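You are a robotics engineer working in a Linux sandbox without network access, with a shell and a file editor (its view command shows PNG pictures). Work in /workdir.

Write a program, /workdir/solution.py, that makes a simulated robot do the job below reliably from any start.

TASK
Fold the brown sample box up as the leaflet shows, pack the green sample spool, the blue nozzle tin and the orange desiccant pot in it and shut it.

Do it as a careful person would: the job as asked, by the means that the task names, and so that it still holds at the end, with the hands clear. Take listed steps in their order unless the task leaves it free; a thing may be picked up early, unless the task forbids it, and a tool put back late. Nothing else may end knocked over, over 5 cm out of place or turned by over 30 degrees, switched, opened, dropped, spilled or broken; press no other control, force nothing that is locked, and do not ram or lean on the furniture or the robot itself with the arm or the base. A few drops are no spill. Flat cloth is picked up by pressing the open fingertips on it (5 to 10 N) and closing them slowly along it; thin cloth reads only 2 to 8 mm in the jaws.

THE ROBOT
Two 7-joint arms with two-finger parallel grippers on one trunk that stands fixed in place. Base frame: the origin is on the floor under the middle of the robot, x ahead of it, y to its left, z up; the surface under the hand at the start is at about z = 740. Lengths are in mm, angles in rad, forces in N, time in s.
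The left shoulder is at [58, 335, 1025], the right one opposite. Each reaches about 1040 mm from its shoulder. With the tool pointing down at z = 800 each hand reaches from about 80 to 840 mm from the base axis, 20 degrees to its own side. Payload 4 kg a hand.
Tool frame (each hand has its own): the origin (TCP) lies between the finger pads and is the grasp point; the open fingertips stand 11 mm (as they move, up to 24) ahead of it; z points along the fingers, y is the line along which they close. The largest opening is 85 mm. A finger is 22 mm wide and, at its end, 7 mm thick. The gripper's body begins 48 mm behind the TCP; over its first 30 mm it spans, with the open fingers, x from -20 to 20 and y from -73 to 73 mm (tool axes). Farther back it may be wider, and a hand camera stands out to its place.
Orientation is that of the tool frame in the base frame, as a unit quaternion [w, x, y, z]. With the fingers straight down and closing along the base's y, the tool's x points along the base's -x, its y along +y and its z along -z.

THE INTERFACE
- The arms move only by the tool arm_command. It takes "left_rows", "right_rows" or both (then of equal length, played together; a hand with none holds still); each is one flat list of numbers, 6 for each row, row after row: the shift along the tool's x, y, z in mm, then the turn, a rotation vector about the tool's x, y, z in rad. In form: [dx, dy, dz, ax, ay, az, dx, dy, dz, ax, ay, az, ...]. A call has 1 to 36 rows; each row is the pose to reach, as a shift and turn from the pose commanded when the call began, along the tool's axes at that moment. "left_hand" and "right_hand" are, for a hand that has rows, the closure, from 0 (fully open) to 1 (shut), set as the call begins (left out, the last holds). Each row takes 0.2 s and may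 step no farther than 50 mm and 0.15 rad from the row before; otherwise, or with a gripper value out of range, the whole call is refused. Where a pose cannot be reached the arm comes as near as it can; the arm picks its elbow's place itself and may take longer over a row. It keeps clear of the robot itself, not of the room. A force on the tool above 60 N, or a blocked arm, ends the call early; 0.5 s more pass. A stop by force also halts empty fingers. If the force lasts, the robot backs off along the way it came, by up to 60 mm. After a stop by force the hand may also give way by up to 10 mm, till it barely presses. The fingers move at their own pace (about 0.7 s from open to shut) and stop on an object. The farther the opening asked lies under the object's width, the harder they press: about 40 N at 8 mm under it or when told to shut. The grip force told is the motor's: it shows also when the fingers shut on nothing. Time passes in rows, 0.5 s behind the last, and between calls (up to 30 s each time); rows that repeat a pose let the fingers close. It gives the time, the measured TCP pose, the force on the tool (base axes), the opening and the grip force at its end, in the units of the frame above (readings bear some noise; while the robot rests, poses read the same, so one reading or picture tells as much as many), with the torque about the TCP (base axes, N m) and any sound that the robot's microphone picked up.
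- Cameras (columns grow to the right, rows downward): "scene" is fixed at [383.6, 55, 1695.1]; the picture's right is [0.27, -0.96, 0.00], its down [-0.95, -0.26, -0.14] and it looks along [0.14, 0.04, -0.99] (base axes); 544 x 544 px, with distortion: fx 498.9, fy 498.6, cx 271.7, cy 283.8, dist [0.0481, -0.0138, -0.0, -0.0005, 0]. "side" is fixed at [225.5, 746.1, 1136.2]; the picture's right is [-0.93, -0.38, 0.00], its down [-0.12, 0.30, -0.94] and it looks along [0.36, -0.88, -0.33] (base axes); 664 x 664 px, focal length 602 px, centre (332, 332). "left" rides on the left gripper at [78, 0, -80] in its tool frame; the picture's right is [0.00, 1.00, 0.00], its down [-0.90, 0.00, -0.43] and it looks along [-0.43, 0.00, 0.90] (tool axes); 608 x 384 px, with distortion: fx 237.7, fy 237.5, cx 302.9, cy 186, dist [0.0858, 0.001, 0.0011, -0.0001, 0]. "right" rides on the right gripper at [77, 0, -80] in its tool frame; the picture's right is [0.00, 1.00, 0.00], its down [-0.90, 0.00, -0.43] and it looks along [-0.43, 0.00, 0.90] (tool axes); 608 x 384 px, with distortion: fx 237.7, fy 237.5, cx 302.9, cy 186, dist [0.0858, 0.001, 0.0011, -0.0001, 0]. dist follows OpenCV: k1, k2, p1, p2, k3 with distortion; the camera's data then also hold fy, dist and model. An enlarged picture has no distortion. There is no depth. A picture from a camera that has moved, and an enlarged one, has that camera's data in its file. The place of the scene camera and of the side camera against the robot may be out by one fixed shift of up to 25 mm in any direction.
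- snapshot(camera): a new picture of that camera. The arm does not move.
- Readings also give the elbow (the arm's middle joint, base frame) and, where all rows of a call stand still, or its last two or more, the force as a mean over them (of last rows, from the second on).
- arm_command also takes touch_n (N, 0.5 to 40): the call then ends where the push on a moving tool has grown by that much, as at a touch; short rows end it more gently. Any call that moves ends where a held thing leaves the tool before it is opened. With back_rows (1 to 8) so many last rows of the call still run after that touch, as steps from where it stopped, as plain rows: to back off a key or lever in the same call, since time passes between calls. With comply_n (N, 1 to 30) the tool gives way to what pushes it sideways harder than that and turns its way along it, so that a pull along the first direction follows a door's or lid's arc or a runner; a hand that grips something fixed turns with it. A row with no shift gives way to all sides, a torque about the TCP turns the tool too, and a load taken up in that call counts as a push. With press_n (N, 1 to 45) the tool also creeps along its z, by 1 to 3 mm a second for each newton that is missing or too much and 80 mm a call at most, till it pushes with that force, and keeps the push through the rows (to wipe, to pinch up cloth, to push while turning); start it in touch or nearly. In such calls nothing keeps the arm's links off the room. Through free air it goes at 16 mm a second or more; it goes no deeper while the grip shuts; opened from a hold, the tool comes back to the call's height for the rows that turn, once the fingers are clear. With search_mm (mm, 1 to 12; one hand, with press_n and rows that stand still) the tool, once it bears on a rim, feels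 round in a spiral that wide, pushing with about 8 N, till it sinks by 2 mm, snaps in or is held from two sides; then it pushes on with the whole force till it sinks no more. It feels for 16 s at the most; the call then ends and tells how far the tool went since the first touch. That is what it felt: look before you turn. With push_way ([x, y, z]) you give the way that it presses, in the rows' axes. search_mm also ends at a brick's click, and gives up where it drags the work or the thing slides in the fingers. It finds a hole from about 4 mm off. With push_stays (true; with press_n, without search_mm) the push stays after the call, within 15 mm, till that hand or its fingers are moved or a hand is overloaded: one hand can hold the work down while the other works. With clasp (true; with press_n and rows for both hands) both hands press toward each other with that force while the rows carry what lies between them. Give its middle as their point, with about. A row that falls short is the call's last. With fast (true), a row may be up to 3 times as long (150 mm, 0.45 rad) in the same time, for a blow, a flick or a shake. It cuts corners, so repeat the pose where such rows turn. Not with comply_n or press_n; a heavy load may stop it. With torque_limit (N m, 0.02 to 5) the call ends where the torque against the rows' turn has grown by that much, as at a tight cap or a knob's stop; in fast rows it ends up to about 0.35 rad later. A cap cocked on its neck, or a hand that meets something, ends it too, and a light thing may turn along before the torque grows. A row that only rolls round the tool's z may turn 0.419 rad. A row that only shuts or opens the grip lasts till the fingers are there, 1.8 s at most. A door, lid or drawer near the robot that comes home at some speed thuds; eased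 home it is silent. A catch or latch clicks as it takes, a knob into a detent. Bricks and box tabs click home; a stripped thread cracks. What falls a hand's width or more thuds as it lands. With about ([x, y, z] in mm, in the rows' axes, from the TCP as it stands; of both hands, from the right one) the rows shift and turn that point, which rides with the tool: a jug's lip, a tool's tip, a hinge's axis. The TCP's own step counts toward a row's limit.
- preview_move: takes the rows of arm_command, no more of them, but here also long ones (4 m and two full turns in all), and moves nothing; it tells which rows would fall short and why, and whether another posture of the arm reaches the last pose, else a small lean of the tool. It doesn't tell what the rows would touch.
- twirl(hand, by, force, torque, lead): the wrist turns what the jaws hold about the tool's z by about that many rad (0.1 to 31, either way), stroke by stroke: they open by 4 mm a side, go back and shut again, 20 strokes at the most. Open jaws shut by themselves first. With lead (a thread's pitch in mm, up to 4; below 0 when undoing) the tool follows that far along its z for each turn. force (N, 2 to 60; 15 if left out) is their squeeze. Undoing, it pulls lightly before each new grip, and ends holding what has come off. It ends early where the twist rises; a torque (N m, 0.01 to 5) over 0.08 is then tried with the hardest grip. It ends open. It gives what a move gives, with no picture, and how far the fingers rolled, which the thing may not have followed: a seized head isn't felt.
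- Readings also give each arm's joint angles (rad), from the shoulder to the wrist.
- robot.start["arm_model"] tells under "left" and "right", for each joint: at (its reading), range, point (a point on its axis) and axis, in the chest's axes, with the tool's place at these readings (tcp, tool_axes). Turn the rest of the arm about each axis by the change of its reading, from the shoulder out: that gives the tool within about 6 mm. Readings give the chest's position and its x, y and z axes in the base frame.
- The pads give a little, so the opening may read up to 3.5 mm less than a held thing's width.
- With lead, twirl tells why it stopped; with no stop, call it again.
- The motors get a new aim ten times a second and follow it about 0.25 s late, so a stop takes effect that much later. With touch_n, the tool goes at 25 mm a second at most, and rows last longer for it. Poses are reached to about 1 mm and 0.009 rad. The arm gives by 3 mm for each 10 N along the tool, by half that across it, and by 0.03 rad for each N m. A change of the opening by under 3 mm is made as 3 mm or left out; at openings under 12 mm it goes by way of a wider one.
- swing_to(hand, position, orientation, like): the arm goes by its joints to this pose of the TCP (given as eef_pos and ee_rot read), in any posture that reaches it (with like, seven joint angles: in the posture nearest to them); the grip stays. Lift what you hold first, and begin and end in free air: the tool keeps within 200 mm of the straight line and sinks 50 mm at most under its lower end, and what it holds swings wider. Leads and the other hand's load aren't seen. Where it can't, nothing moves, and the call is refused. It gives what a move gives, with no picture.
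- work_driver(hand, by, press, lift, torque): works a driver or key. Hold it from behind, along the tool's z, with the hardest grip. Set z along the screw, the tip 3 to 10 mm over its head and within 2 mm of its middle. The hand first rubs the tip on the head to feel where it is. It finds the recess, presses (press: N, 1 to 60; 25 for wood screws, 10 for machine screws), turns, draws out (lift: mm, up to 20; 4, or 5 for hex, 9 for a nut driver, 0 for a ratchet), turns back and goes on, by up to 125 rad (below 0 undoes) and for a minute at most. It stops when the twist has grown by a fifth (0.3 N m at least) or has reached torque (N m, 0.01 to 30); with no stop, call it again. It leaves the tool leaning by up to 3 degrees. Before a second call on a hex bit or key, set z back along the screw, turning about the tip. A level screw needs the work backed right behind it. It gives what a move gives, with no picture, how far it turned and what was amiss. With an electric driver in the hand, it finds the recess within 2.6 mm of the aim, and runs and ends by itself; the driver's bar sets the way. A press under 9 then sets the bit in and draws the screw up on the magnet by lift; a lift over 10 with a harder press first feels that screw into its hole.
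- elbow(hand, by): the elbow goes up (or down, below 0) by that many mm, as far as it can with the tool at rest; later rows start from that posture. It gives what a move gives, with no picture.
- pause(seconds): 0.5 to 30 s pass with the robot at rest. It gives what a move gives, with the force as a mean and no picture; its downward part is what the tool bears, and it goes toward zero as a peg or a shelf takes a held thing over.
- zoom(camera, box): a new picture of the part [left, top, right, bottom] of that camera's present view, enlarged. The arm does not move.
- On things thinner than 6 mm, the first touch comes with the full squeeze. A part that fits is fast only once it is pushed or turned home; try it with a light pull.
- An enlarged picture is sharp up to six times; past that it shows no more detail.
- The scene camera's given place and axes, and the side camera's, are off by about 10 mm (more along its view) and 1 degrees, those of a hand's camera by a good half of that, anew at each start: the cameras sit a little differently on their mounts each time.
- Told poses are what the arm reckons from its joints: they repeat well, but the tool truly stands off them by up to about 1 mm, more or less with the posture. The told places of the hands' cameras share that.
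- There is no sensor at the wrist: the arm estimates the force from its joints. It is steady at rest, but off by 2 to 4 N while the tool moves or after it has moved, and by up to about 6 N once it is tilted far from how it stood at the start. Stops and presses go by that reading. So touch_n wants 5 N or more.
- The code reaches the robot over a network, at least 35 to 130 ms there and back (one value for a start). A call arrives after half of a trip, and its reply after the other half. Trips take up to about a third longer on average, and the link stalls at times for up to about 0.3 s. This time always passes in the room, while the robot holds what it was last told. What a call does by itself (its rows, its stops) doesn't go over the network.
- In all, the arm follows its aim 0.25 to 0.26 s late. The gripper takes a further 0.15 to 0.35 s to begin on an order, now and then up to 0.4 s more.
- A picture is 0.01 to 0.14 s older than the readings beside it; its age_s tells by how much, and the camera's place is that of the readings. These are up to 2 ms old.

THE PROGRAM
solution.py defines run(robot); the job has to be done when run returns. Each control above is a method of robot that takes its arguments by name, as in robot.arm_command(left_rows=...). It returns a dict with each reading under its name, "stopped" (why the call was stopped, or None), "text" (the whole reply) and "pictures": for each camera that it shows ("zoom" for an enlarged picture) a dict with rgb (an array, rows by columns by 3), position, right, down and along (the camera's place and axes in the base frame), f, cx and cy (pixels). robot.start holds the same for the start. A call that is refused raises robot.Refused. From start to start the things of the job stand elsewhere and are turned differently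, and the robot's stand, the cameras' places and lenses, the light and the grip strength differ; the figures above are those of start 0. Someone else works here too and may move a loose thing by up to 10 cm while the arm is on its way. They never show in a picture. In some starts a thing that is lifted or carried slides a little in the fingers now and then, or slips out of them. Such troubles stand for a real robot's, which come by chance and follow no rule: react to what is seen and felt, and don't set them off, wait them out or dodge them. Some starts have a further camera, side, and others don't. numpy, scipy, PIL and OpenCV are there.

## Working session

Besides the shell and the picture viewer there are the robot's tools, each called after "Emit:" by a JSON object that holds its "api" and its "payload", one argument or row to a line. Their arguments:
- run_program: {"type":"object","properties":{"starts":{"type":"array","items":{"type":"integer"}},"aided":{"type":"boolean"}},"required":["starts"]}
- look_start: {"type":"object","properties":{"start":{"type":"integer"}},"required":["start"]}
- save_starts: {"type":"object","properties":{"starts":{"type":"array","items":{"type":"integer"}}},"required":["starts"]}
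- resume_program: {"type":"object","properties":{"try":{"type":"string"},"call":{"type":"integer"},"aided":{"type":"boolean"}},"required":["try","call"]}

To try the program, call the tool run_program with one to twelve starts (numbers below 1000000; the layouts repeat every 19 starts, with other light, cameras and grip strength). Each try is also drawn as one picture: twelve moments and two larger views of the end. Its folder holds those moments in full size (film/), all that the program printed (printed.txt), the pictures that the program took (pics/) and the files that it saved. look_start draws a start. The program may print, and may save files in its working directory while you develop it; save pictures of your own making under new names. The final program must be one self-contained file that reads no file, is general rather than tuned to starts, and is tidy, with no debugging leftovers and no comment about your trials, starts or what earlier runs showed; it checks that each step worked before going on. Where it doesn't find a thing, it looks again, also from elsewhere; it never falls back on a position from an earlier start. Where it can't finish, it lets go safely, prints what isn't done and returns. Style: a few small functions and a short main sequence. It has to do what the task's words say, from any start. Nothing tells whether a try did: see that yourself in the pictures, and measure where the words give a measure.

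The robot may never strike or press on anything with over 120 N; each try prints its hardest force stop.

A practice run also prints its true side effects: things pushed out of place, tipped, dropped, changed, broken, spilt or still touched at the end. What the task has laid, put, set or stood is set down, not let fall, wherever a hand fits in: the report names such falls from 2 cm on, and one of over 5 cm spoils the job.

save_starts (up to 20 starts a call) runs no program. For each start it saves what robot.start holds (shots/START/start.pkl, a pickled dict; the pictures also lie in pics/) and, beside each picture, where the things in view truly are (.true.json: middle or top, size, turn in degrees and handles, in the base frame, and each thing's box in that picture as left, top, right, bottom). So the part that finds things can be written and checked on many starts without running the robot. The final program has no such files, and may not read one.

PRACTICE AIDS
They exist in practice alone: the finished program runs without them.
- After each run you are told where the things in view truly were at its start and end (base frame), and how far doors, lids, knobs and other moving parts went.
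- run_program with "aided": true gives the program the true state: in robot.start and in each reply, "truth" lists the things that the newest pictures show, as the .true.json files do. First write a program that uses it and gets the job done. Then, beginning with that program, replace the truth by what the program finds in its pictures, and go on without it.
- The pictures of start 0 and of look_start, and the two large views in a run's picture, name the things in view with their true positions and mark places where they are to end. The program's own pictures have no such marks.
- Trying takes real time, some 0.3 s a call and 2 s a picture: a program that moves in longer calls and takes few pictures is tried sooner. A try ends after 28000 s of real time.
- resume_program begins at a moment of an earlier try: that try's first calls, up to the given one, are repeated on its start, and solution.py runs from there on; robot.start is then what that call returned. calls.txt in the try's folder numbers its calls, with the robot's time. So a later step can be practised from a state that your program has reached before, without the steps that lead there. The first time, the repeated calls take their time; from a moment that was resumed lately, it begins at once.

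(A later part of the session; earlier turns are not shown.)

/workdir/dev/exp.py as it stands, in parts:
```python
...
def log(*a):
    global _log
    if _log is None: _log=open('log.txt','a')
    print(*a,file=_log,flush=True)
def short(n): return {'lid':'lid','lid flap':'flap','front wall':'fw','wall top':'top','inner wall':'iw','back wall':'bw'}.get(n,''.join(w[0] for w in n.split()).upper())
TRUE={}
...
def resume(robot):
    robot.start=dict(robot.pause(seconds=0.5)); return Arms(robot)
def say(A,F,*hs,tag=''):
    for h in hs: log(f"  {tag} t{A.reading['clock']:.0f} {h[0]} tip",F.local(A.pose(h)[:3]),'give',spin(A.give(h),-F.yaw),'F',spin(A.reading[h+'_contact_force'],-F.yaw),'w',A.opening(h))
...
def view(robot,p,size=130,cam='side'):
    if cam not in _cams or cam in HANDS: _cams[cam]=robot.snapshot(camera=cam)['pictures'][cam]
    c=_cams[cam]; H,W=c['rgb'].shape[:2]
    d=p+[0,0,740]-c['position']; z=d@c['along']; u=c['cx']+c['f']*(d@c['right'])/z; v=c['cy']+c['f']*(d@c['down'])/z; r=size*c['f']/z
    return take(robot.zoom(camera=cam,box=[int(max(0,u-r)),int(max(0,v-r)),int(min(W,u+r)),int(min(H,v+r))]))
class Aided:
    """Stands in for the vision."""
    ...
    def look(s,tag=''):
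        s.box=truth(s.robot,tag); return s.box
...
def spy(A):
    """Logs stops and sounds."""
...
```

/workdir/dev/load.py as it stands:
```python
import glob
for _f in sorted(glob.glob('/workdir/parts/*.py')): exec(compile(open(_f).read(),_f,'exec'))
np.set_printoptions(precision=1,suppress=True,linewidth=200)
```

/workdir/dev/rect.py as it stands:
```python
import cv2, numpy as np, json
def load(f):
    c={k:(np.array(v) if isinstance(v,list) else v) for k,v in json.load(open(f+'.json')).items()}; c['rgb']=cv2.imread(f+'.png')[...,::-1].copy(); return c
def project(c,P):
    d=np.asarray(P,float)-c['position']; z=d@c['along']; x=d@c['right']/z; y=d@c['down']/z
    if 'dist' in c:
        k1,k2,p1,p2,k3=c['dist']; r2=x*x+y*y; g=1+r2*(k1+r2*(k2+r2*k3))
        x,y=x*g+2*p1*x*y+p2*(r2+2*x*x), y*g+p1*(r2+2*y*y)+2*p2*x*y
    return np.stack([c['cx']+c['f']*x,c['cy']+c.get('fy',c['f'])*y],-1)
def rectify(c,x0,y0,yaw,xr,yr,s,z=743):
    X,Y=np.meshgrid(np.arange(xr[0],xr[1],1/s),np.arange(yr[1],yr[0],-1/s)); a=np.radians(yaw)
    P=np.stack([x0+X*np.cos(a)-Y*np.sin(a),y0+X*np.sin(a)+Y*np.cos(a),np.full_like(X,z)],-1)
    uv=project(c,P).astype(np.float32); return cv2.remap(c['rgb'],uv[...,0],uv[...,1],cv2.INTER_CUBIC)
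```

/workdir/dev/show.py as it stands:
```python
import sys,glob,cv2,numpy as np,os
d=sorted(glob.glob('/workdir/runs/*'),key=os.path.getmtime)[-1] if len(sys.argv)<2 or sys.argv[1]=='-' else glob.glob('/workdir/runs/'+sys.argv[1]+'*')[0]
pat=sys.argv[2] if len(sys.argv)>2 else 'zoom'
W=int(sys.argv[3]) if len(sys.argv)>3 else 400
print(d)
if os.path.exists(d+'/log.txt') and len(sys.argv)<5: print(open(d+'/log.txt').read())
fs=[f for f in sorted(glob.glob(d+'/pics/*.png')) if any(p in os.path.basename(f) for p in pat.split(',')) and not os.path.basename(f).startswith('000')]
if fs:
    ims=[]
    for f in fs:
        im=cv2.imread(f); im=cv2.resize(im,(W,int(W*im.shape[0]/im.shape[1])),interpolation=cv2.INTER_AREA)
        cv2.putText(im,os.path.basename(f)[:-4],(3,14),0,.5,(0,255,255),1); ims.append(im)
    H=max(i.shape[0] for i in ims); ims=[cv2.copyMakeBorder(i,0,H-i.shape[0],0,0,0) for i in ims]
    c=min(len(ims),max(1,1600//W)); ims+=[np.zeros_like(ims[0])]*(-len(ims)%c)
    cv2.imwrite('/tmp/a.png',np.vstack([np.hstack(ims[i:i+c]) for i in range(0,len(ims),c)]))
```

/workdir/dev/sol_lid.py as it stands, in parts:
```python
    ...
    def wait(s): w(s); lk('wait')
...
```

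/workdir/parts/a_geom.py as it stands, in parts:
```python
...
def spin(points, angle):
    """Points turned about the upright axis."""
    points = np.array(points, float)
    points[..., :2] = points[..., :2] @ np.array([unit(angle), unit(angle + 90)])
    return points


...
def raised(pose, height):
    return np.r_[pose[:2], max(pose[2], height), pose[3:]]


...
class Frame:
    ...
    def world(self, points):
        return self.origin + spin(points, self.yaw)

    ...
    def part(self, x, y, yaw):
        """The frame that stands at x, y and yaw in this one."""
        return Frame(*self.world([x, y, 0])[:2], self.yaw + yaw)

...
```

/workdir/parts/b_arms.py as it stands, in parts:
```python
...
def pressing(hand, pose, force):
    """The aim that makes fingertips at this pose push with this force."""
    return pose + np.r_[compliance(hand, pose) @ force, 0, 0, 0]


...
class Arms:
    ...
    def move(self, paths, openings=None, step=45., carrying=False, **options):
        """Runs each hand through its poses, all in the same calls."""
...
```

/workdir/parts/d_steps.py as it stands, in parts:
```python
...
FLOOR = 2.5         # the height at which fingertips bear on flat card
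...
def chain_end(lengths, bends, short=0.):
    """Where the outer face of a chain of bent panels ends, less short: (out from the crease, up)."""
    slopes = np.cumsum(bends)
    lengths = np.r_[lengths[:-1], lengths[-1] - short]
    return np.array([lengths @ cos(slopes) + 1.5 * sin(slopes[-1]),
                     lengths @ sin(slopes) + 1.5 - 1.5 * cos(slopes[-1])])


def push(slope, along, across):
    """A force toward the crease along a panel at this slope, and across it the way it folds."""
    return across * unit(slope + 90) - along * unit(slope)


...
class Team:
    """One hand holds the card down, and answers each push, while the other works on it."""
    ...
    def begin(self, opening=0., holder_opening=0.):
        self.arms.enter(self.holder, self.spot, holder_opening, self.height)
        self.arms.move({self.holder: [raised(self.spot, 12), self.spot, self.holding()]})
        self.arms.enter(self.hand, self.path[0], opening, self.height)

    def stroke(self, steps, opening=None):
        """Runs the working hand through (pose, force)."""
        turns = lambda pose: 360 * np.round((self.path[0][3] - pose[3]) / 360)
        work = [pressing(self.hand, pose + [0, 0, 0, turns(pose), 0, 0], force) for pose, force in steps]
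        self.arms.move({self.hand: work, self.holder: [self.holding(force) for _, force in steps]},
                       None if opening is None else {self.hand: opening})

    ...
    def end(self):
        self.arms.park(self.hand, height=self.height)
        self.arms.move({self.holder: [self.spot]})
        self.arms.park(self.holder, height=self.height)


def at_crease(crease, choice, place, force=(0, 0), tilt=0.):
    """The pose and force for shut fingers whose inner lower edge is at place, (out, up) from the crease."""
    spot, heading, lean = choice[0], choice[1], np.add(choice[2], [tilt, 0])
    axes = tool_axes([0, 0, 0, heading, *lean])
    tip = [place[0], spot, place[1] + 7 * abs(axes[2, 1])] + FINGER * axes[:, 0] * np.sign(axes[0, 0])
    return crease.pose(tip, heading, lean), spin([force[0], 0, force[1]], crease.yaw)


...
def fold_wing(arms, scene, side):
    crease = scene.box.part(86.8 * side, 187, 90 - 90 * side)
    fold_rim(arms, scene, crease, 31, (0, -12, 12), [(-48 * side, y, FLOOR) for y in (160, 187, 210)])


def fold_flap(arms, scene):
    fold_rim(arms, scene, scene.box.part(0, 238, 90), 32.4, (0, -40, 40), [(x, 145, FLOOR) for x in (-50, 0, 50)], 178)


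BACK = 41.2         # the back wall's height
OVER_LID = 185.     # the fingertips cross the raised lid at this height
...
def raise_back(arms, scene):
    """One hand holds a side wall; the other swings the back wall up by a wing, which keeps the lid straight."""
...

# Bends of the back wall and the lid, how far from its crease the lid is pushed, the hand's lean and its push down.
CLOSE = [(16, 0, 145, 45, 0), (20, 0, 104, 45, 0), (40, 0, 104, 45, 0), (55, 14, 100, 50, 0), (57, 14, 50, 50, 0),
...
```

Emit:
{"api": "run_program", "payload": {
  "starts": [14],
  "aided": true
}}

```text
start 14: the program ran to its end; ended at 6 s after 11 calls; force stops 0; side effects: none; picture: runs/060_start14/film.png
truly, at the start (base frame, mm): brown sample box middle [509.0, 13.0, 741.0], turned -95.0 degrees; green sample spool middle [618.0, 219.0, 752.0], turned 55.0 degrees; brown sample box inside top [511.0, 13.0, 743.0], turned -95.0 degrees; blue nozzle tin middle [605.0, -210.0, 750.0], turned 27.0 degrees; orange desiccant pot middle [648.0, -140.0, 754.0], turned 178.0 degrees; brown sample box left side middle [519.0, 125.0, 741.0], turned to 0.0 degrees (shut 90.0, open 0.0); brown sample box right side middle [499.0, -98.0, 741.0], turned to 0.0 degrees (shut 90.0, open 0.0); brown sample box left front ear middle [428.0, 133.0, 741.0], turned to -0.0 degrees (shut 90.0, open 0.0); brown sample box right back ear middle [588.0, -106.0, 741.0], turned to 0.0 degrees (shut 90.0, open 0.0); brown sample box right front ear middle [408.0, -90.0, 741.0], turned to -0.0 degrees (shut 90.0, open 0.0); brown sample box left back ear middle [608.0, 117.0, 741.0], turned to 0.0 degrees (shut 90.0, open 0.0); brown sample box right lid wing middle [676.0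, -105.0, 741.0], turned to 0.0 degrees (shut 90.0, open 0.0); brown sample box front wall middle [420.0, 21.0, 741.0], turned to -0.0 degrees (shut 90.0, open 0.0); brown sample box wall top middle [396.0, 24.0, 741.0], turned to -0.0 degrees (shut 90.0, open 0.0); brown sample box inner wall middle [372.0, 26.0, 741.0], turned to -0.0 degrees (shut 90.0, open 0.0); brown sample box left lid wing middle [694.0, 99.0, 741.0], turned to 0.0 degrees (shut 90.0, open 0.0)
truly, at the end (base frame, mm): brown sample box middle [509.0, 13.0, 741.0], turned -95.0 degrees; green sample spool middle [618.0, 219.0, 752.0], turned 55.0 degrees; brown sample box inside top [511.0, 13.0, 743.0], turned -95.0 degrees; blue nozzle tin middle [605.0, -210.0, 750.0], turned 27.0 degrees; orange desiccant pot middle [648.0, -140.0, 754.0], turned 178.0 degrees; brown sample box left front ear middle [428.0, 133.0, 741.0], turned to -0.0 degrees (shut 90.0, open 0.0); yellow cloth middle [612.0, 529.0, 758.0], its own corners [[541.0, 600.0, 743.0], [611.0, 522.0, 743.0], [737.0, 484.0, 743.0], [544.0, 516.0, 743.0]], 25% lying open; brown sample box right front ear middle [408.0, -90.0, 741.0], turned to -0.0 degrees (shut 90.0, open 0.0); brown sample box left side middle [519.0, 125.0, 741.0], turned to 0.0 degrees (shut 90.0, open 0.0); brown sample box right side middle [499.0, -98.0, 741.0], turned to 0.0 degrees (shut 90.0, open 0.0); planet carrier middle [669.0, -546.0, 758.0], turned -81.0 degrees; ring gear middle [629.0, -672.0, 754.0], turned -108.0 degrees; brown sample box inner wall middle [372.0, 26.0, 741.0], turned to -0.0 degrees (shut 90.0, open 0.0); brown sample box right back ear middle [588.0, -106.0, 741.0], turned to 0.0 degrees (shut 90.0, open 0.0); brown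 sample box wall top middle [396.0, 24.0, 741.0], turned to -0.0 degrees (shut 90.0, open 0.0); brown sample box left back ear middle [608.0, 117.0, 741.0], turned to 0.0 degrees (shut 90.0, open 0.0)
truly, parts that move: brown sample box left side turns from 90 (shut) to 0 (open) degrees: 0 at the start, 0 to 0 on the way, 0 at the end; brown sample box right side turns from 90 (shut) to 0 (open) degrees: 0 at the start, 0 to 0 on the way, 0 at the end; brown sample box left front ear turns from 90 (shut) to 0 (open) degrees: -0 at the start, -0 to -0 on the way, -0 at the end; brown sample box right back ear turns from 90 (shut) to 0 (open) degrees: 0 at the start, 0 to 0 on the way, 0 at the end; brown sample box right front ear turns from 90 (shut) to 0 (open) degrees: -0 at the start, -0 to -0 on the way, -0 at the end; brown sample box left back ear turns from 90 (shut) to 0 (open) degrees: 0 at the start, 0 to 0 on the way, 0 at the end; brown sample box right lid wing turns from 90 (shut) to 0 (open) degrees: 0 at the start, 0 to 0 on the way, 0 at the end; brown sample box front wall turns from 90 (shut) to 0 (open) degrees: -0 at the start, -0 to -0 on the way, -0 at the end
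```

```bash
cd /workdir; python - <<'E'
import sys; sys.path.insert(0,'dev')
from rect import *
import glob
out=None
fs=sorted(glob.glob('runs/060_start14/pics/*zoom.png')); print(fs)
for f in fs[1:]+fs[:1]:
    c=load(f[:-4]); im=rectify(c,509,13,-95,(-160,160),(-180,300),3); print(c['rgb'].shape)
    m=cv2.erode((im.sum(2)>0).astype(np.uint8),np.ones((7,7)))>0; im[~m]=0
    out=im if out is None else np.where((m&(out.sum(2)==0))[...,None],im,out)
cv2.imwrite('/tmp/a.png',out[...,::-1])
E
```

```text
['runs/060_start14/pics/006_zoom.png', 'runs/060_start14/pics/007_zoom.png', 'runs/060_start14/pics/008_zoom.png', 'runs/060_start14/pics/009_zoom.png', 'runs/060_start14/pics/010_zoom.png', 'runs/060_start14/pics/011_zoom.png', 'runs/060_start14/pics/012_zoom.png']
(544, 544, 3)
(544, 544, 3)
(544, 544, 3)
(544, 544, 3)
(544, 544, 3)
(544, 544, 3)
(544, 544, 3)
```

View /tmp/a.png

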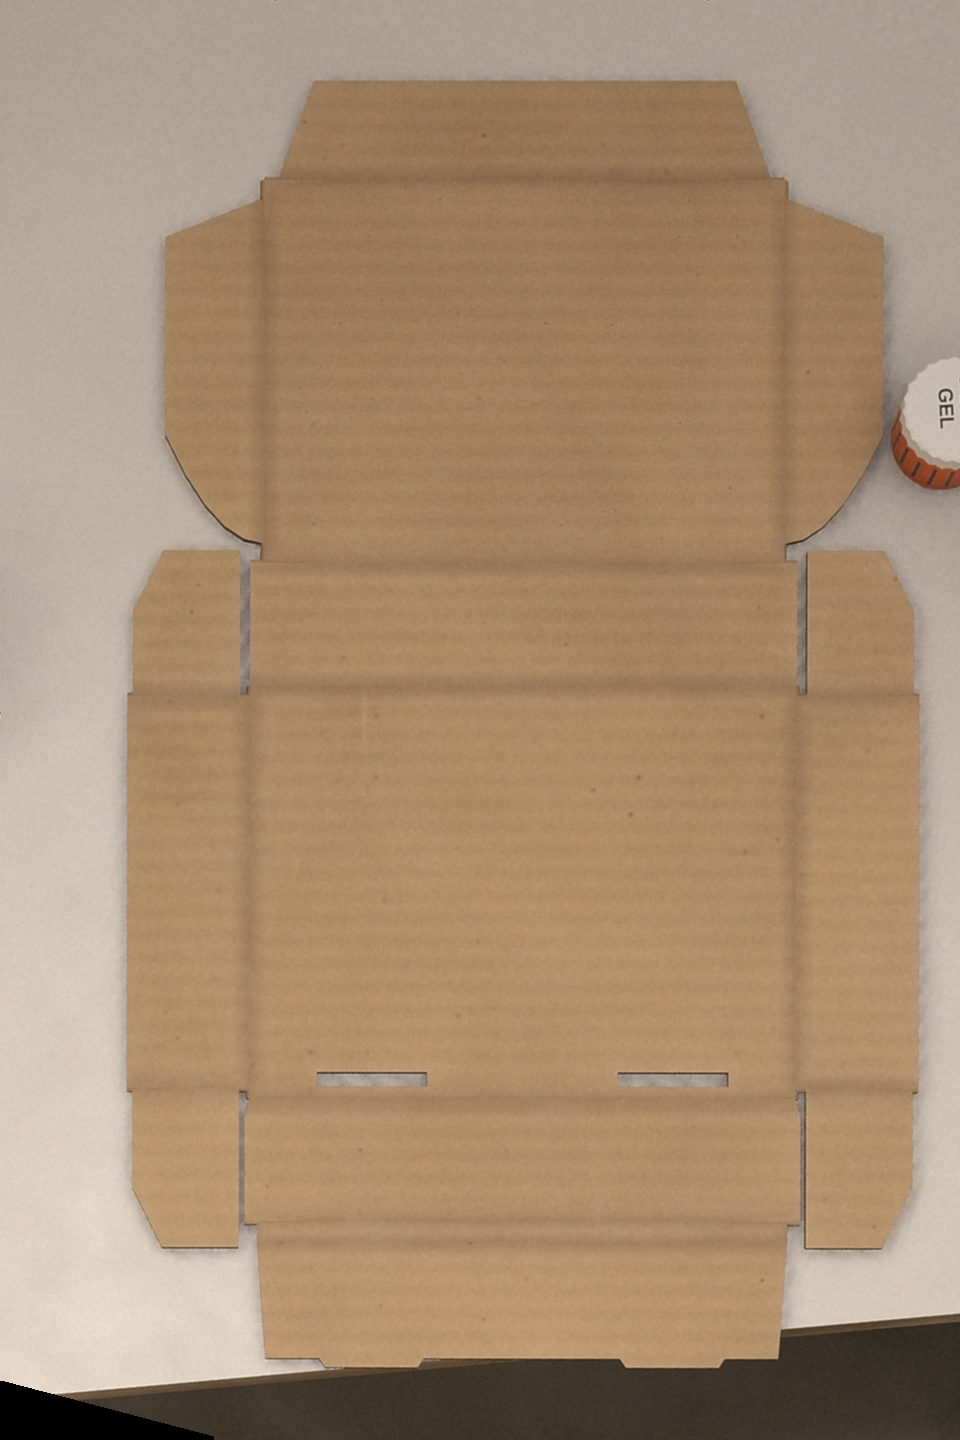

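```bash
cd /workdir
python - <<'E'
s=open('parts/d_steps.py').read()
a=s.index("# Bends of the back wall and the lid")
s=s[:a]+'''# Bends of the back wall and the lid, how far from its crease the lid is pushed, the hand's lean and its push.
CLOSE = [(16, 0, 145, 45, 0), (20, 0, 104, 45, 0), (40, 0, 104, 45, 0), (55, 4, 100, 45, 0), (70, 8, 100, 40, 0),
         (72, 8, 36, 35, 0), (80, 9, 36, 28, 1), (90, 12, 36, 20, 2), (90, 25, 36, 15, 4), (90, 40, 36, 10, 4),
         (90, 52, 36, 8, 4), (89, 66, 36, 8, 4)]
# The way of the finger that tucks the flap in, (out, up) from the front wall's foot, and its push.
TUCK = [((16, 36), 0), ((16, 74), 0), ((7, 74), 0), ((1, 60), 2), ((-5, 50), 4), ((-10, 46), 5)]


def closing(crease, choice, wall, lid, reach, tilt, force):
    return at_crease(crease, choice, chain_end([BACK, reach], [wall, lid]), push(wall + lid, 0, force), tilt)


def shut_lid(arms, scene):
    """One hand rolls the lid over; the other backs the front wall, then tucks the flap in, which holds the lid."""
    crease, front = scene.box.part(0, 69, 90), scene.box.part(0, -69, -90)
    options = [(0., choice, [closing(crease, choice, *CLOSE[i])[0] for i in (0, 3, 5, 7, -1)])
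               for choice in itertools.product([0], [0], [(0, 0), (0, -10), (0, 10)])]
    tuck = [at_crease(front, (0, 0, (0, 0)), place)[0] for place, _ in TUCK]
    stop = at_crease(front, (0, 0, (20, 0)), (3, 28))[0]
    team = Team(arms, scene, options, [(0., None, [stop] + tuck)], height=OVER_LID, weight=0)
    team.begin()
    return team, crease, front
'''
s=s.replace("[(x, 145, FLOOR) for x in (-50, 0, 50)], 178)","[(x, 135, FLOOR) for x in (-50, 0, 50)], 95)")
open('parts/d_steps.py','w').write(s)
E
cat > solution.py <<'E'
import sys; sys.path.insert(0,'/workdir/dev')
from exp import *
def run(robot):
    A=spy(resume(robot)); S=Aided(robot)
    for side in (-1,1): fold_wing(A,S,side); S.look()
    fold_flap(A,S); S.look()
    raise_back(A,S); F=S.look()
    def lk(t):
        say(A,F,*HANDS,tag=t); new=view(robot,F.world([0,-20,50]),130); b=TRUE['brown sample box']
        log('    ',b['centre'],b['yaw'],b['tilt'],{short(n):new[n]['now'] for n in ('back wall','lid','lid flap','left lid wing','right lid wing','left back ear','right back ear','wall top','inner wall') if n in new})
    T,crease,front=shut_lid(A,S)
    try:
      for i,j in ((0,6),(6,8),(8,12)):
        T.stroke([closing(crease,T.choice,*c) for c in CLOSE[i:j]]); lk(str(CLOSE[j-1]))
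      way=[pressing(T.holder,p,spin([-f,0,0],front.yaw)) for p,(_,f) in zip(T.later,TUCK)]
      for i,j in ((0,3),(3,4),(4,5),(5,6)):
        A.move({T.holder:way[i:j]}); lk(f'tuck{j}')
      T.spot=way[-1]
      for a,f in ((78,9),(86,12)):
        T.stroke([closing(crease,T.choice,88,a,36,0,f)]*2); lk(f'press {a}')
      A.move({T.holder:[T.later[3]]}); T.spot=T.later[3]; lk('out')
      A.move({T.hand:[pressing(T.hand,raised(A.aim[T.hand],70),[0,0,0])]}); lk('up')
    except Trouble as e: log(e)
    T.height=95; T.end(); lk('off'); A.wait(20); lk('later')
E
```

```text
(no output)
```

Emit:
{"api": "resume_program", "payload": {
  "try": "047_start10",
  "call": 145,
  "aided": true
}}

```text
start 10: the program ran to its end; ended at 586 s after 101 calls; force stops 0; side effects: none; picture: runs/061_start10/film.png
truly, at the start (base frame, mm): brown sample box middle [417.0, 4.0, 741.0], turned -88.0 degrees; green sample spool middle [490.0, 235.0, 752.0], turned 70.0 degrees; brown sample box inside top [419.0, 4.0, 743.0], turned -88.0 degrees; blue nozzle tin middle [339.0, -200.0, 750.0], turned 106.0 degrees; orange desiccant pot middle [449.0, -205.0, 754.0], turned -25.0 degrees; brown sample box left back ear middle [502.0, 119.0, 741.0], turned to 0.0 degrees (shut 90.0, open 0.0); brown sample box left lid wing middle [590.0, 112.0, 741.0], turned to 0.0 degrees (shut 90.0, open 0.0); brown sample box left side middle [413.0, 116.0, 741.0], turned to 0.0 degrees (shut 90.0, open 0.0); brown sample box right back ear middle [510.0, -105.0, 741.0], turned to 0.0 degrees (shut 90.0, open 0.0); brown sample box back wall middle [507.0, 7.0, 741.0], turned to -0.0 degrees (shut 90.0, open 0.0); brown sample box lid middle [591.0, 10.0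, 741.0], turned to -0.0 degrees (shut 90.0, open 0.0); brown sample box right side middle [421.0, -108.0, 741.0], turned to 0.0 degrees (shut 90.0, open 0.0); brown sample box right lid wing middle [597.0, -92.0, 741.0], turned to 0.0 degrees (shut 90.0, open 0.0); brown sample box lid flap middle [671.0, 13.0, 741.0], turned to 0.0 degrees (shut 90.0, open 0.0); brown sample box right front ear middle [329.0, -111.0, 741.0], turned to -0.0 degrees (shut 90.0, open 0.0); brown sample box left front ear middle [322.0, 113.0, 741.0], turned to -0.0 degrees (shut 90.0, open 0.0)
truly, at the end (base frame, mm): brown sample box middle [448.0, -92.0, 741.0], turned 0.0 degrees; green sample spool middle [402.0, -80.0, 755.0], turned 150.0 degrees; brown sample box inside top [448.0, -90.0, 743.0], turned 0.0 degrees; blue nozzle tin middle [457.0, -83.0, 753.0], turned -91.0 degrees; orange desiccant pot middle [314.0, -369.0, 754.0], turned -168.0 degrees; yellow cloth middle [512.0, 529.0, 758.0], its own corners [[441.0, 600.0, 743.0], [511.0, 522.0, 743.0], [637.0, 484.0, 743.0], [444.0, 516.0, 743.0]], 25% lying open; brown sample box wall top middle [448.0, -158.0, 783.0], turned to 89.7 degrees (shut 90.0, open 0.0); brown sample box front wall middle [448.0, -161.0, 762.0], turned to 89.2 degrees (shut 90.0, open 0.0); brown sample box lid flap middle [448.0, -149.0, 776.0], turned to 89.0 degrees (shut 90.0, open 0.0); brown sample box inner wall middle [448.0, -154.0, 762.0], turned to 89.3 degrees (shut 90.0, open 0.0); planet carrier middle [569.0, -546.0, 758.0], turned -81.0 degrees; brown sample box right front ear middle [513.0, -158.0, 762.0], turned to 89.5 degrees (shut 90.0, open 0.0); brown sample box left lid wing middle [361.0, -87.0, 773.0], turned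 to 90.7 degrees (shut 90.0, open 0.0); brown sample box left side middle [356.0, -91.0, 762.0], turned to 89.0 degrees (shut 90.0, open 0.0); brown sample box lid middle [448.0, -84.0, 788.0], turned to 88.9 degrees (shut 90.0, open 0.0); ring gear middle [529.0, -672.0, 754.0], turned -108.0 degrees
truly, parts that move: brown sample box left back ear turns from 90 (shut) to 0 (open) degrees: 0 at the start, 0 to 90.2 on the way, 89.2 at the end; brown sample box left lid wing turns from 90 (shut) to 0 (open) degrees: 0 at the start, 0 to 172 on the way, 90.7 at the end; brown sample box left side turns from 90 (shut) to 0 (open) degrees: 0 at the start, 0 to 89.4 on the way, 89 at the end; brown sample box right back ear turns from 90 (shut) to 0 (open) degrees: 0 at the start, 0 to 90.2 on the way, 89.3 at the end; brown sample box back wall turns from 90 (shut) to 0 (open) degrees: -0 at the start, -0.3 to 90.6 on the way, 86.5 at the end; brown sample box lid turns from 90 (shut) to 0 (open) degrees: -0 at the start, -0.2 to 88.9 on the way, 88.9 at the end; brown sample box right side turns from 90 (shut) to 0 (open) degrees: 0 at the start, 0 to 91.9 on the way, 90.5 at the end; brown sample box right lid wing turns from 90 (shut) to 0 (open) degrees: 0 at the start, 0 to 172 on the way, 100.7 at the end
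```

```bash
cd /workdir; python dev/show.py - zoom 320
```

```text
/workdir/runs/061_start10
 BOX [447.0, -90.0, 741.0] 0.0 0 fw=89 iw=89 RFE=90 top=90
 BOX [447.0, -90.0, 742.0] 0.0 0 fw=89 iw=89 LLW=101 LS=89 RFE=90 top=90
 BOX [447.0, -90.0, 742.0] 0.0 0 fw=89 iw=89 LLW=101 LS=89 RFE=90 top=90
 BOX [447.0, -90.0, 742.0] 0.0 0 fw=89 iw=89 LLW=101 LS=89 flap=59 RFE=90 top=90
 BOX [448.0, -90.0, 741.0] 0.0 0 fw=89 iw=89 LLW=91 LS=89 flap=59 RFE=90 top=90
  (72, 8, 36, 35, 0) t547 l tip [ 1.1 99.7 72.4] give [0.5 1.2 1.7] F [ 0.1 -1.9  0.9] w 0.0
  (72, 8, 36, 35, 0) t547 r tip [  1.1 -83.5  23.6] give [ 1.1 -1.2 -0.6] F [ 0.3 -1.2  0.8] w 0.0
     [449.0, -92.0, 742.0] -1.0 0 {'bw': 71.9, 'lid': 4.4, 'flap': 58.9, 'LLW': 90.7, 'RLW': 100.8, 'LBE': 87.9, 'RBE': 88.4, 'top': 89.8, 'iw': 89.2}
  (90, 12, 36, 20, 2) t549 l tip [ 1.3 73.1 77.1] give [0.9 1.2 1.4] F [0.7 1.8 1.7] w 0.0
  (90, 12, 36, 20, 2) t549 r tip [  1.5 -82.5  23.7] give [ 1.4 -1.4 -0.6] F [ 3.  -1.9  0.8] w 0.0
     [449.0, -91.0, 743.0] -1.0 1 {'bw': 90.6, 'lid': 7.9, 'flap': 58.9, 'LLW': 90.7, 'RLW': 100.8, 'LBE': 90.1, 'RBE': 90.0, 'top': 89.8, 'iw': 89.3}
  (89, 66, 36, 8, 4) t550 l tip [ 0.9 47.3 61.4] give [ 1.3 -0.5  4.2] F [0.8 1.4 6. ] w 0.0
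  (89, 66, 36, 8, 4) t550 r tip [  1.7 -83.   23.8] give [ 1.6 -1.7 -0.5] F [ 2.4 -1.1  2.2] w 0.0
     [449.0, -92.0, 741.0] -1.0 0 {'bw': 90.6, 'lid': 57.9, 'flap': 58.9, 'LLW': 90.7, 'RLW': 100.8, 'LBE': 90.2, 'RBE': 90.2, 'top': 89.7, 'iw': 89.3}
  tuck3 t552 l tip [ 1.  47.3 61.1] give [ 1.3 -0.5  3.9] F [1.5 0.5 5.8] w 0.0
  tuck3 t552 r tip [  1.  -87.2  73.9] give [ 1.  -0.2 -0.1] F [0.2 1.1 3. ] w 0.0
     [449.0, -92.0, 741.0] -1.0 0 {'bw': 90.6, 'lid': 58.5, 'flap': 58.9, 'LLW': 90.7, 'RLW': 100.8, 'LBE': 90.0, 'RBE': 90.0, 'top': 89.7, 'iw': 89.3}
  tuck4 t553 l tip [ 1.  47.5 61.1] give [ 1.3 -0.3  3.9] F [1.3 0.9 6.1] w 0.0
  tuck4 t553 r tip [  1.  -80.4  58.9] give [ 0.9 -0.9 -1.3] F [0.5 0.  1.8] w 0.0
     [449.0, -92.0, 741.0] -1.0 0 {'bw': 90.3, 'lid': 58.6, 'flap': 69.3, 'LLW': 90.7, 'RLW': 100.8, 'LBE': 89.7, 'RBE': 89.7, 'top': 89.7, 'iw': 89.3}
  tuck5 t554 l tip [ 0.7 47.7 60.5] give [ 1.1 -0.1  3.3] F [1.4 0.8 5.8] w 0.0
  tuck5 t554 r tip [  1.4 -72.8  49.4] give [ 1.3 -0.7 -0.9] F [ 2.7 -0.8  1.1] w 0.0
     [449.0, -92.0, 741.0] -1.0 0 {'bw': 89.6, 'lid': 60.0, 'flap': 87.3, 'LLW': 90.7, 'RLW': 100.8, 'LBE': 89.5, 'RBE': 89.5, 'top': 89.7, 'iw': 89.3}
  tuck6 t555 l tip [ 0.7 48.1 60.4] give [1.1 0.3 3.2] F [1.3 1.2 5.5] w 0.0
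  tuck6 t555 r tip [  1.1 -67.4  45.8] give [ 0.9 -1.1 -0.6] F [ 0.4 -3.2  1.7] w 0.0
     [449.0, -92.0, 741.0] -1.0 0 {'bw': 88.8, 'lid': 61.1, 'flap': 97.3, 'LLW': 90.7, 'RLW': 100.8, 'LBE': 89.4, 'RBE': 89.5, 'top': 89.7, 'iw': 89.3}
  press 78 t556 l tip [ 0.6 45.7 57.3] give [ 1.9 -0.9  8.1] F [ 1.   2.3 11.7] w 0.0
  press 78 t556 r tip [  1.  -67.1  45. ] give [ 0.7 -2.3 -1.6] F [ 1.4 -4.1  0.7] w 0.0
     [449.0, -92.0, 741.0] -1.0 0 {'bw': 90.5, 'lid': 66.6, 'flap': 106.1, 'LLW': 90.7, 'RLW': 100.8, 'LBE': 89.8, 'RBE': 89.8, 'top': 89.7, 'iw': 89.3}
  press 86 t557 l tip [ 0.5 45.6 51.4] give [ 2.3 -1.3  9.2] F [-0.6  2.7 14.5] w 0.0
  press 86 t557 r tip [  0.6 -68.5  44.2] give [ 0.4 -3.  -2.3] F [ 0.5 -2.8  0.3] w 0.0
     [449.0, -92.0, 741.0] -1.0 0 {'bw': 88.3, 'lid': 78.7, 'flap': 102.6, 'LLW': 90.7, 'RLW': 100.7, 'LBE': 89.4, 'RBE': 89.4, 'top': 89.7, 'iw': 89.3}
  out t558 l tip [ 0.4 45.6 46.5] give [ 2.2 -1.3  4.3] F [1.9 1.4 6.4] w 0.0
  out t558 r tip [  1.  -81.5  59.2] give [ 1.  -0.5 -0.8] F [0.8 3.  0.6] w 0.0
     [449.0, -92.0, 741.0] -1.0 0 {'bw': 87.0, 'lid': 88.4, 'flap': 89.7, 'LLW': 90.7, 'RLW': 100.7, 'LBE': 89.3, 'RBE': 89.3, 'top': 89.7, 'iw': 89.3}
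  up t559 l tip [-1.9 47.  71.4] give [-0.1  0.1  1.4] F [1.3 0.  0. ] w 0.0
  up t559 r tip [  1.  -81.6  59. ] give [ 1.  -0.6 -1. ] F [0.6 2.5 0.6] w 0.0
     [448.0, -92.0, 741.0] 0.0 0 {'bw': 86.5, 'lid': 88.9, 'flap': 89.0, 'LLW': 90.7, 'RLW': 100.7, 'LBE': 89.2, 'RBE': 89.3, 'top': 89.7, 'iw': 89.3}
  off t565 l tip [-98.6 490.  170.3] give [-0.6  0.   0.3] F [ 1.3 -1.8  0.3] w 0.0
  off t565 r tip [ -98.  -310.2  169.7] give [-0.  -0.2 -0.3] F [ 1.1  1.1 -0.6] w 0.0
     [448.0, -92.0, 741.0] 0.0 0 {'lid': 88.9, 'flap': 89.0, 'LLW': 90.7, 'top': 89.7, 'iw': 89.3}
  later t586 l tip [-98.6 490.1 170.3] give [-0.6  0.1  0.3] F [ 1.2 -1.8  0.2] w 0.0
  later t586 r tip [ -98.1 -310.2  169.8] give [-0.1 -0.2 -0.2] F [0.8 0.7 0.1] w 0.0
     [448.0, -92.0, 741.0] 0.0 0 {'lid': 88.9, 'flap': 89.0, 'LLW': 90.7, 'top': 89.7, 'iw': 89.3}
```

View /tmp/a.png

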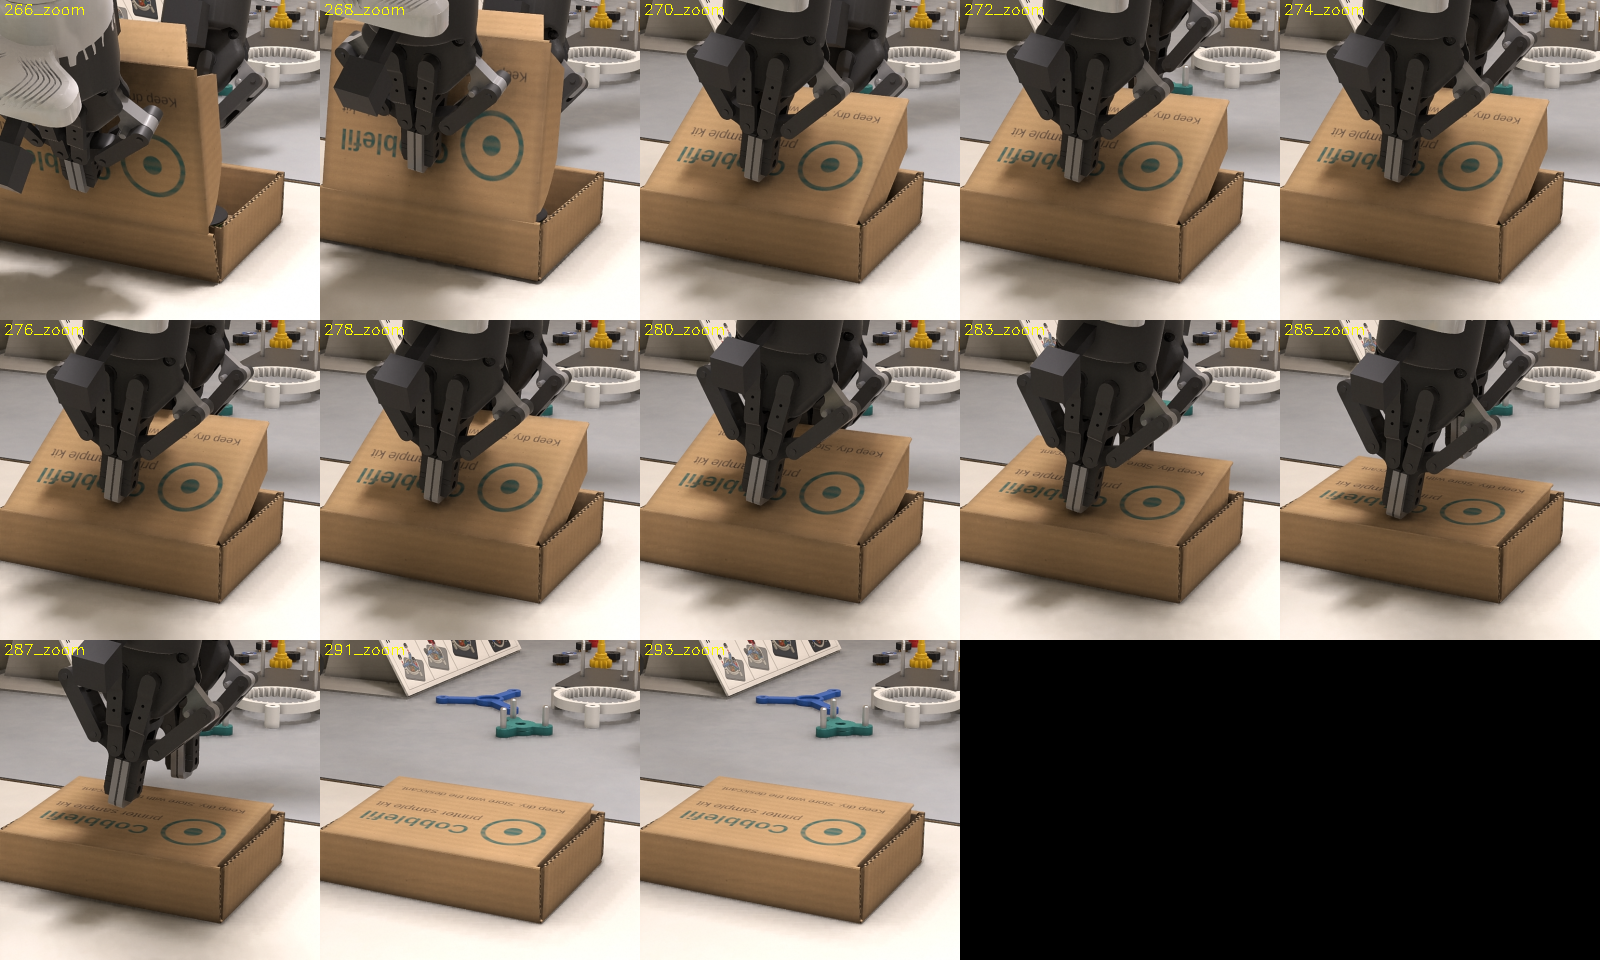

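```bash
cd /workdir
python - <<'E'
s=open('parts/d_steps.py').read()
a=s.index("    team.begin()\n    return team, crease, front")
s=s[:a]+'''    shapes = lambda *shapes: team.stroke([closing(crease, team.choice, *shape) for shape in shapes])
    team.begin()
    shapes(*CLOSE)
    way = [pressing(team.holder, pose, spin([-force, 0, 0], front.yaw)) for pose, (_, force) in zip(team.later, TUCK)]
    arms.move({team.holder: way})
    stop, team.spot = team.spot, way[-1]
    shapes((88, 78, 36, 0, 9), (88, 86, 36, 0, 12), (88, 86, 36, 0, 12))
    arms.move({team.holder: [team.later[3], team.later[0], stop]})
    team.spot, team.height = stop, TRAVEL
    shapes((90, 60, 40, 8, 0), (90, 78, 100, 8, 0), (90, 88, 100, 8, 3), *[(90, 91, 102, 8, 5)] * 3)
    team.end()
'''
open('parts/d_steps.py','w').write(s)
import cv2,numpy as np,json
ims=[]
for i in range(19):
    im=cv2.imread(f'shots/{i}/pics/000_scene.png'); sh=im.shape; im=cv2.resize(im,(380,380*sh[0]//sh[1]),interpolation=cv2.INTER_AREA)
    im=cv2.copyMakeBorder(im,0,max(0,380-im.shape[0]),0,0,0)[:380]; cv2.putText(im,str(i),(3,20),0,.7,(0,255,255),2); ims.append(im)
    T={t['name']:t for c in ('scene','left','right','side') for t in (json.load(open(f'shots/{i}/pics/000_{c}.true.json'))['things'] if __import__('os').path.exists(f'shots/{i}/pics/000_{c}.true.json') else [])}
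    c=json.load(open(f'shots/{i}/pics/000_scene.json')); b=T['brown sample box']
    print(i,sh[:2],round(c['f']),np.round(c['position']),b['centre'],b['yaw'],[(T[n]['centre'][:2]) for n in ('green sample spool','blue nozzle tin','orange desiccant pot') if n in T],[(T[n]['centre'],T[n]['yaw'],T[n]['size']) for n in T if 'leaflet' in n])
ims.append(ims[0]*0)
cv2.imwrite('/tmp/a.png',np.vstack([np.hstack(ims[i:i+5]) for i in range(0,20,5)]))
E
```

```text
0 (544, 544) 499 [ 384.   55. 1695.] [439.0, 18.0, 741.0] -63.0 [[587.0, 281.0], [418.0, -199.0], [666.0, -98.0]] []
1 (544, 544) 518 [ 149.  -25. 1675.] [498.0, 44.0, 741.0] -94.0 [[534.0, 223.0], [514.0, -198.0], [360.0, -187.0]] []
2 (544, 544) 488 [ 545. -196. 1647.] [543.0, 23.0, 741.0] -74.0 [[767.0, 289.0], [521.0, -162.0], [755.0, -107.0]] []
3 (544, 544) 457 [ 496.  -83. 1701.] [520.0, 39.0, 741.0] -109.0 [[582.0, 217.0], [568.0, -202.0], [705.0, -194.0]] []
4 (544, 544) 485 [ 499.   30. 1735.] [580.0, -11.0, 741.0] -98.0 [[624.0, 188.0], [556.0, -253.0], [781.0, -208.0]] []
5 (544, 544) 533 [ 460.  -80. 1714.] [512.0, -54.0, 741.0] -69.0 [[559.0, 197.0], [422.0, -259.0], [642.0, -250.0]] []
6 (544, 544) 517 [ 264. -147. 1714.] [473.0, 43.0, 741.0] -88.0 [[431.0, 245.0], [487.0, -153.0], [373.0, -145.0]] []
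7 (544, 544) 495 [ 497.  -47. 1703.] [601.0, -5.0, 741.0] -81.0 [[617.0, 187.0], [484.0, -224.0], [632.0, -207.0]] []
8 (544, 544) 501 [ 284.  -60. 1733.] [595.0, 10.0, 742.0] 0.0 [[362.0, 5.0], [411.0, -289.0], [367.0, -93.0]] []
9 (544, 544) 539 [ 342.  127. 1724.] [507.0, 125.0, 741.0] -20.0 [[349.0, 320.0], [317.0, -98.0], [389.0, -45.0]] []
10 (544, 544) 499 [ 311.  -64. 1684.] [417.0, 4.0, 741.0] -88.0 [[490.0, 235.0], [339.0, -200.0], [449.0, -205.0]] []
11 (544, 544) 707 [ 174.   52. 2037.] [530.0, -15.0, 741.0] -107.0 [[443.0, 281.0], [447.0, -209.0], [569.0, -227.0]] []
12 (544, 544) 490 [ 362.   36. 1746.] [520.0, 80.0, 741.0] -94.0 [[473.0, 338.0], [523.0, -150.0], [645.0, -144.0]] []
13 (544, 544) 513 [ 466.   65. 1719.] [610.0, 81.0, 741.0] 90.0 [[614.0, 296.0], [452.0, -97.0], [634.0, -103.0]] []
14 (544, 544) 749 [ 206.  128. 1980.] [509.0, 13.0, 741.0] -95.0 [[618.0, 219.0], [605.0, -210.0], [648.0, -140.0]] []
15 (544, 544) 508 [3.910e+02 1.000e+00 1.719e+03] [565.0, 90.0, 741.0] -135.0 [[474.0, 269.0], [711.0, -202.0], [520.0, -159.0]] []
16 (544, 544) 749 [ 218.  322. 1982.] [452.0, -24.0, 741.0] 71.0 [[558.0, 200.0], [317.0, -205.0], [594.0, -218.0]] []
17 (544, 544) 749 [ 388.  119. 2029.] [584.0, 142.0, 741.0] -89.0 [[589.0, 333.0], [570.0, -69.0], [666.0, -74.0]] []
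18 (544, 544) 749 [ 125.  126. 1954.] [546.0, 101.0, 741.0] -88.0 [[656.0, 259.0], [453.0, -133.0], [558.0, -108.0]] []
```

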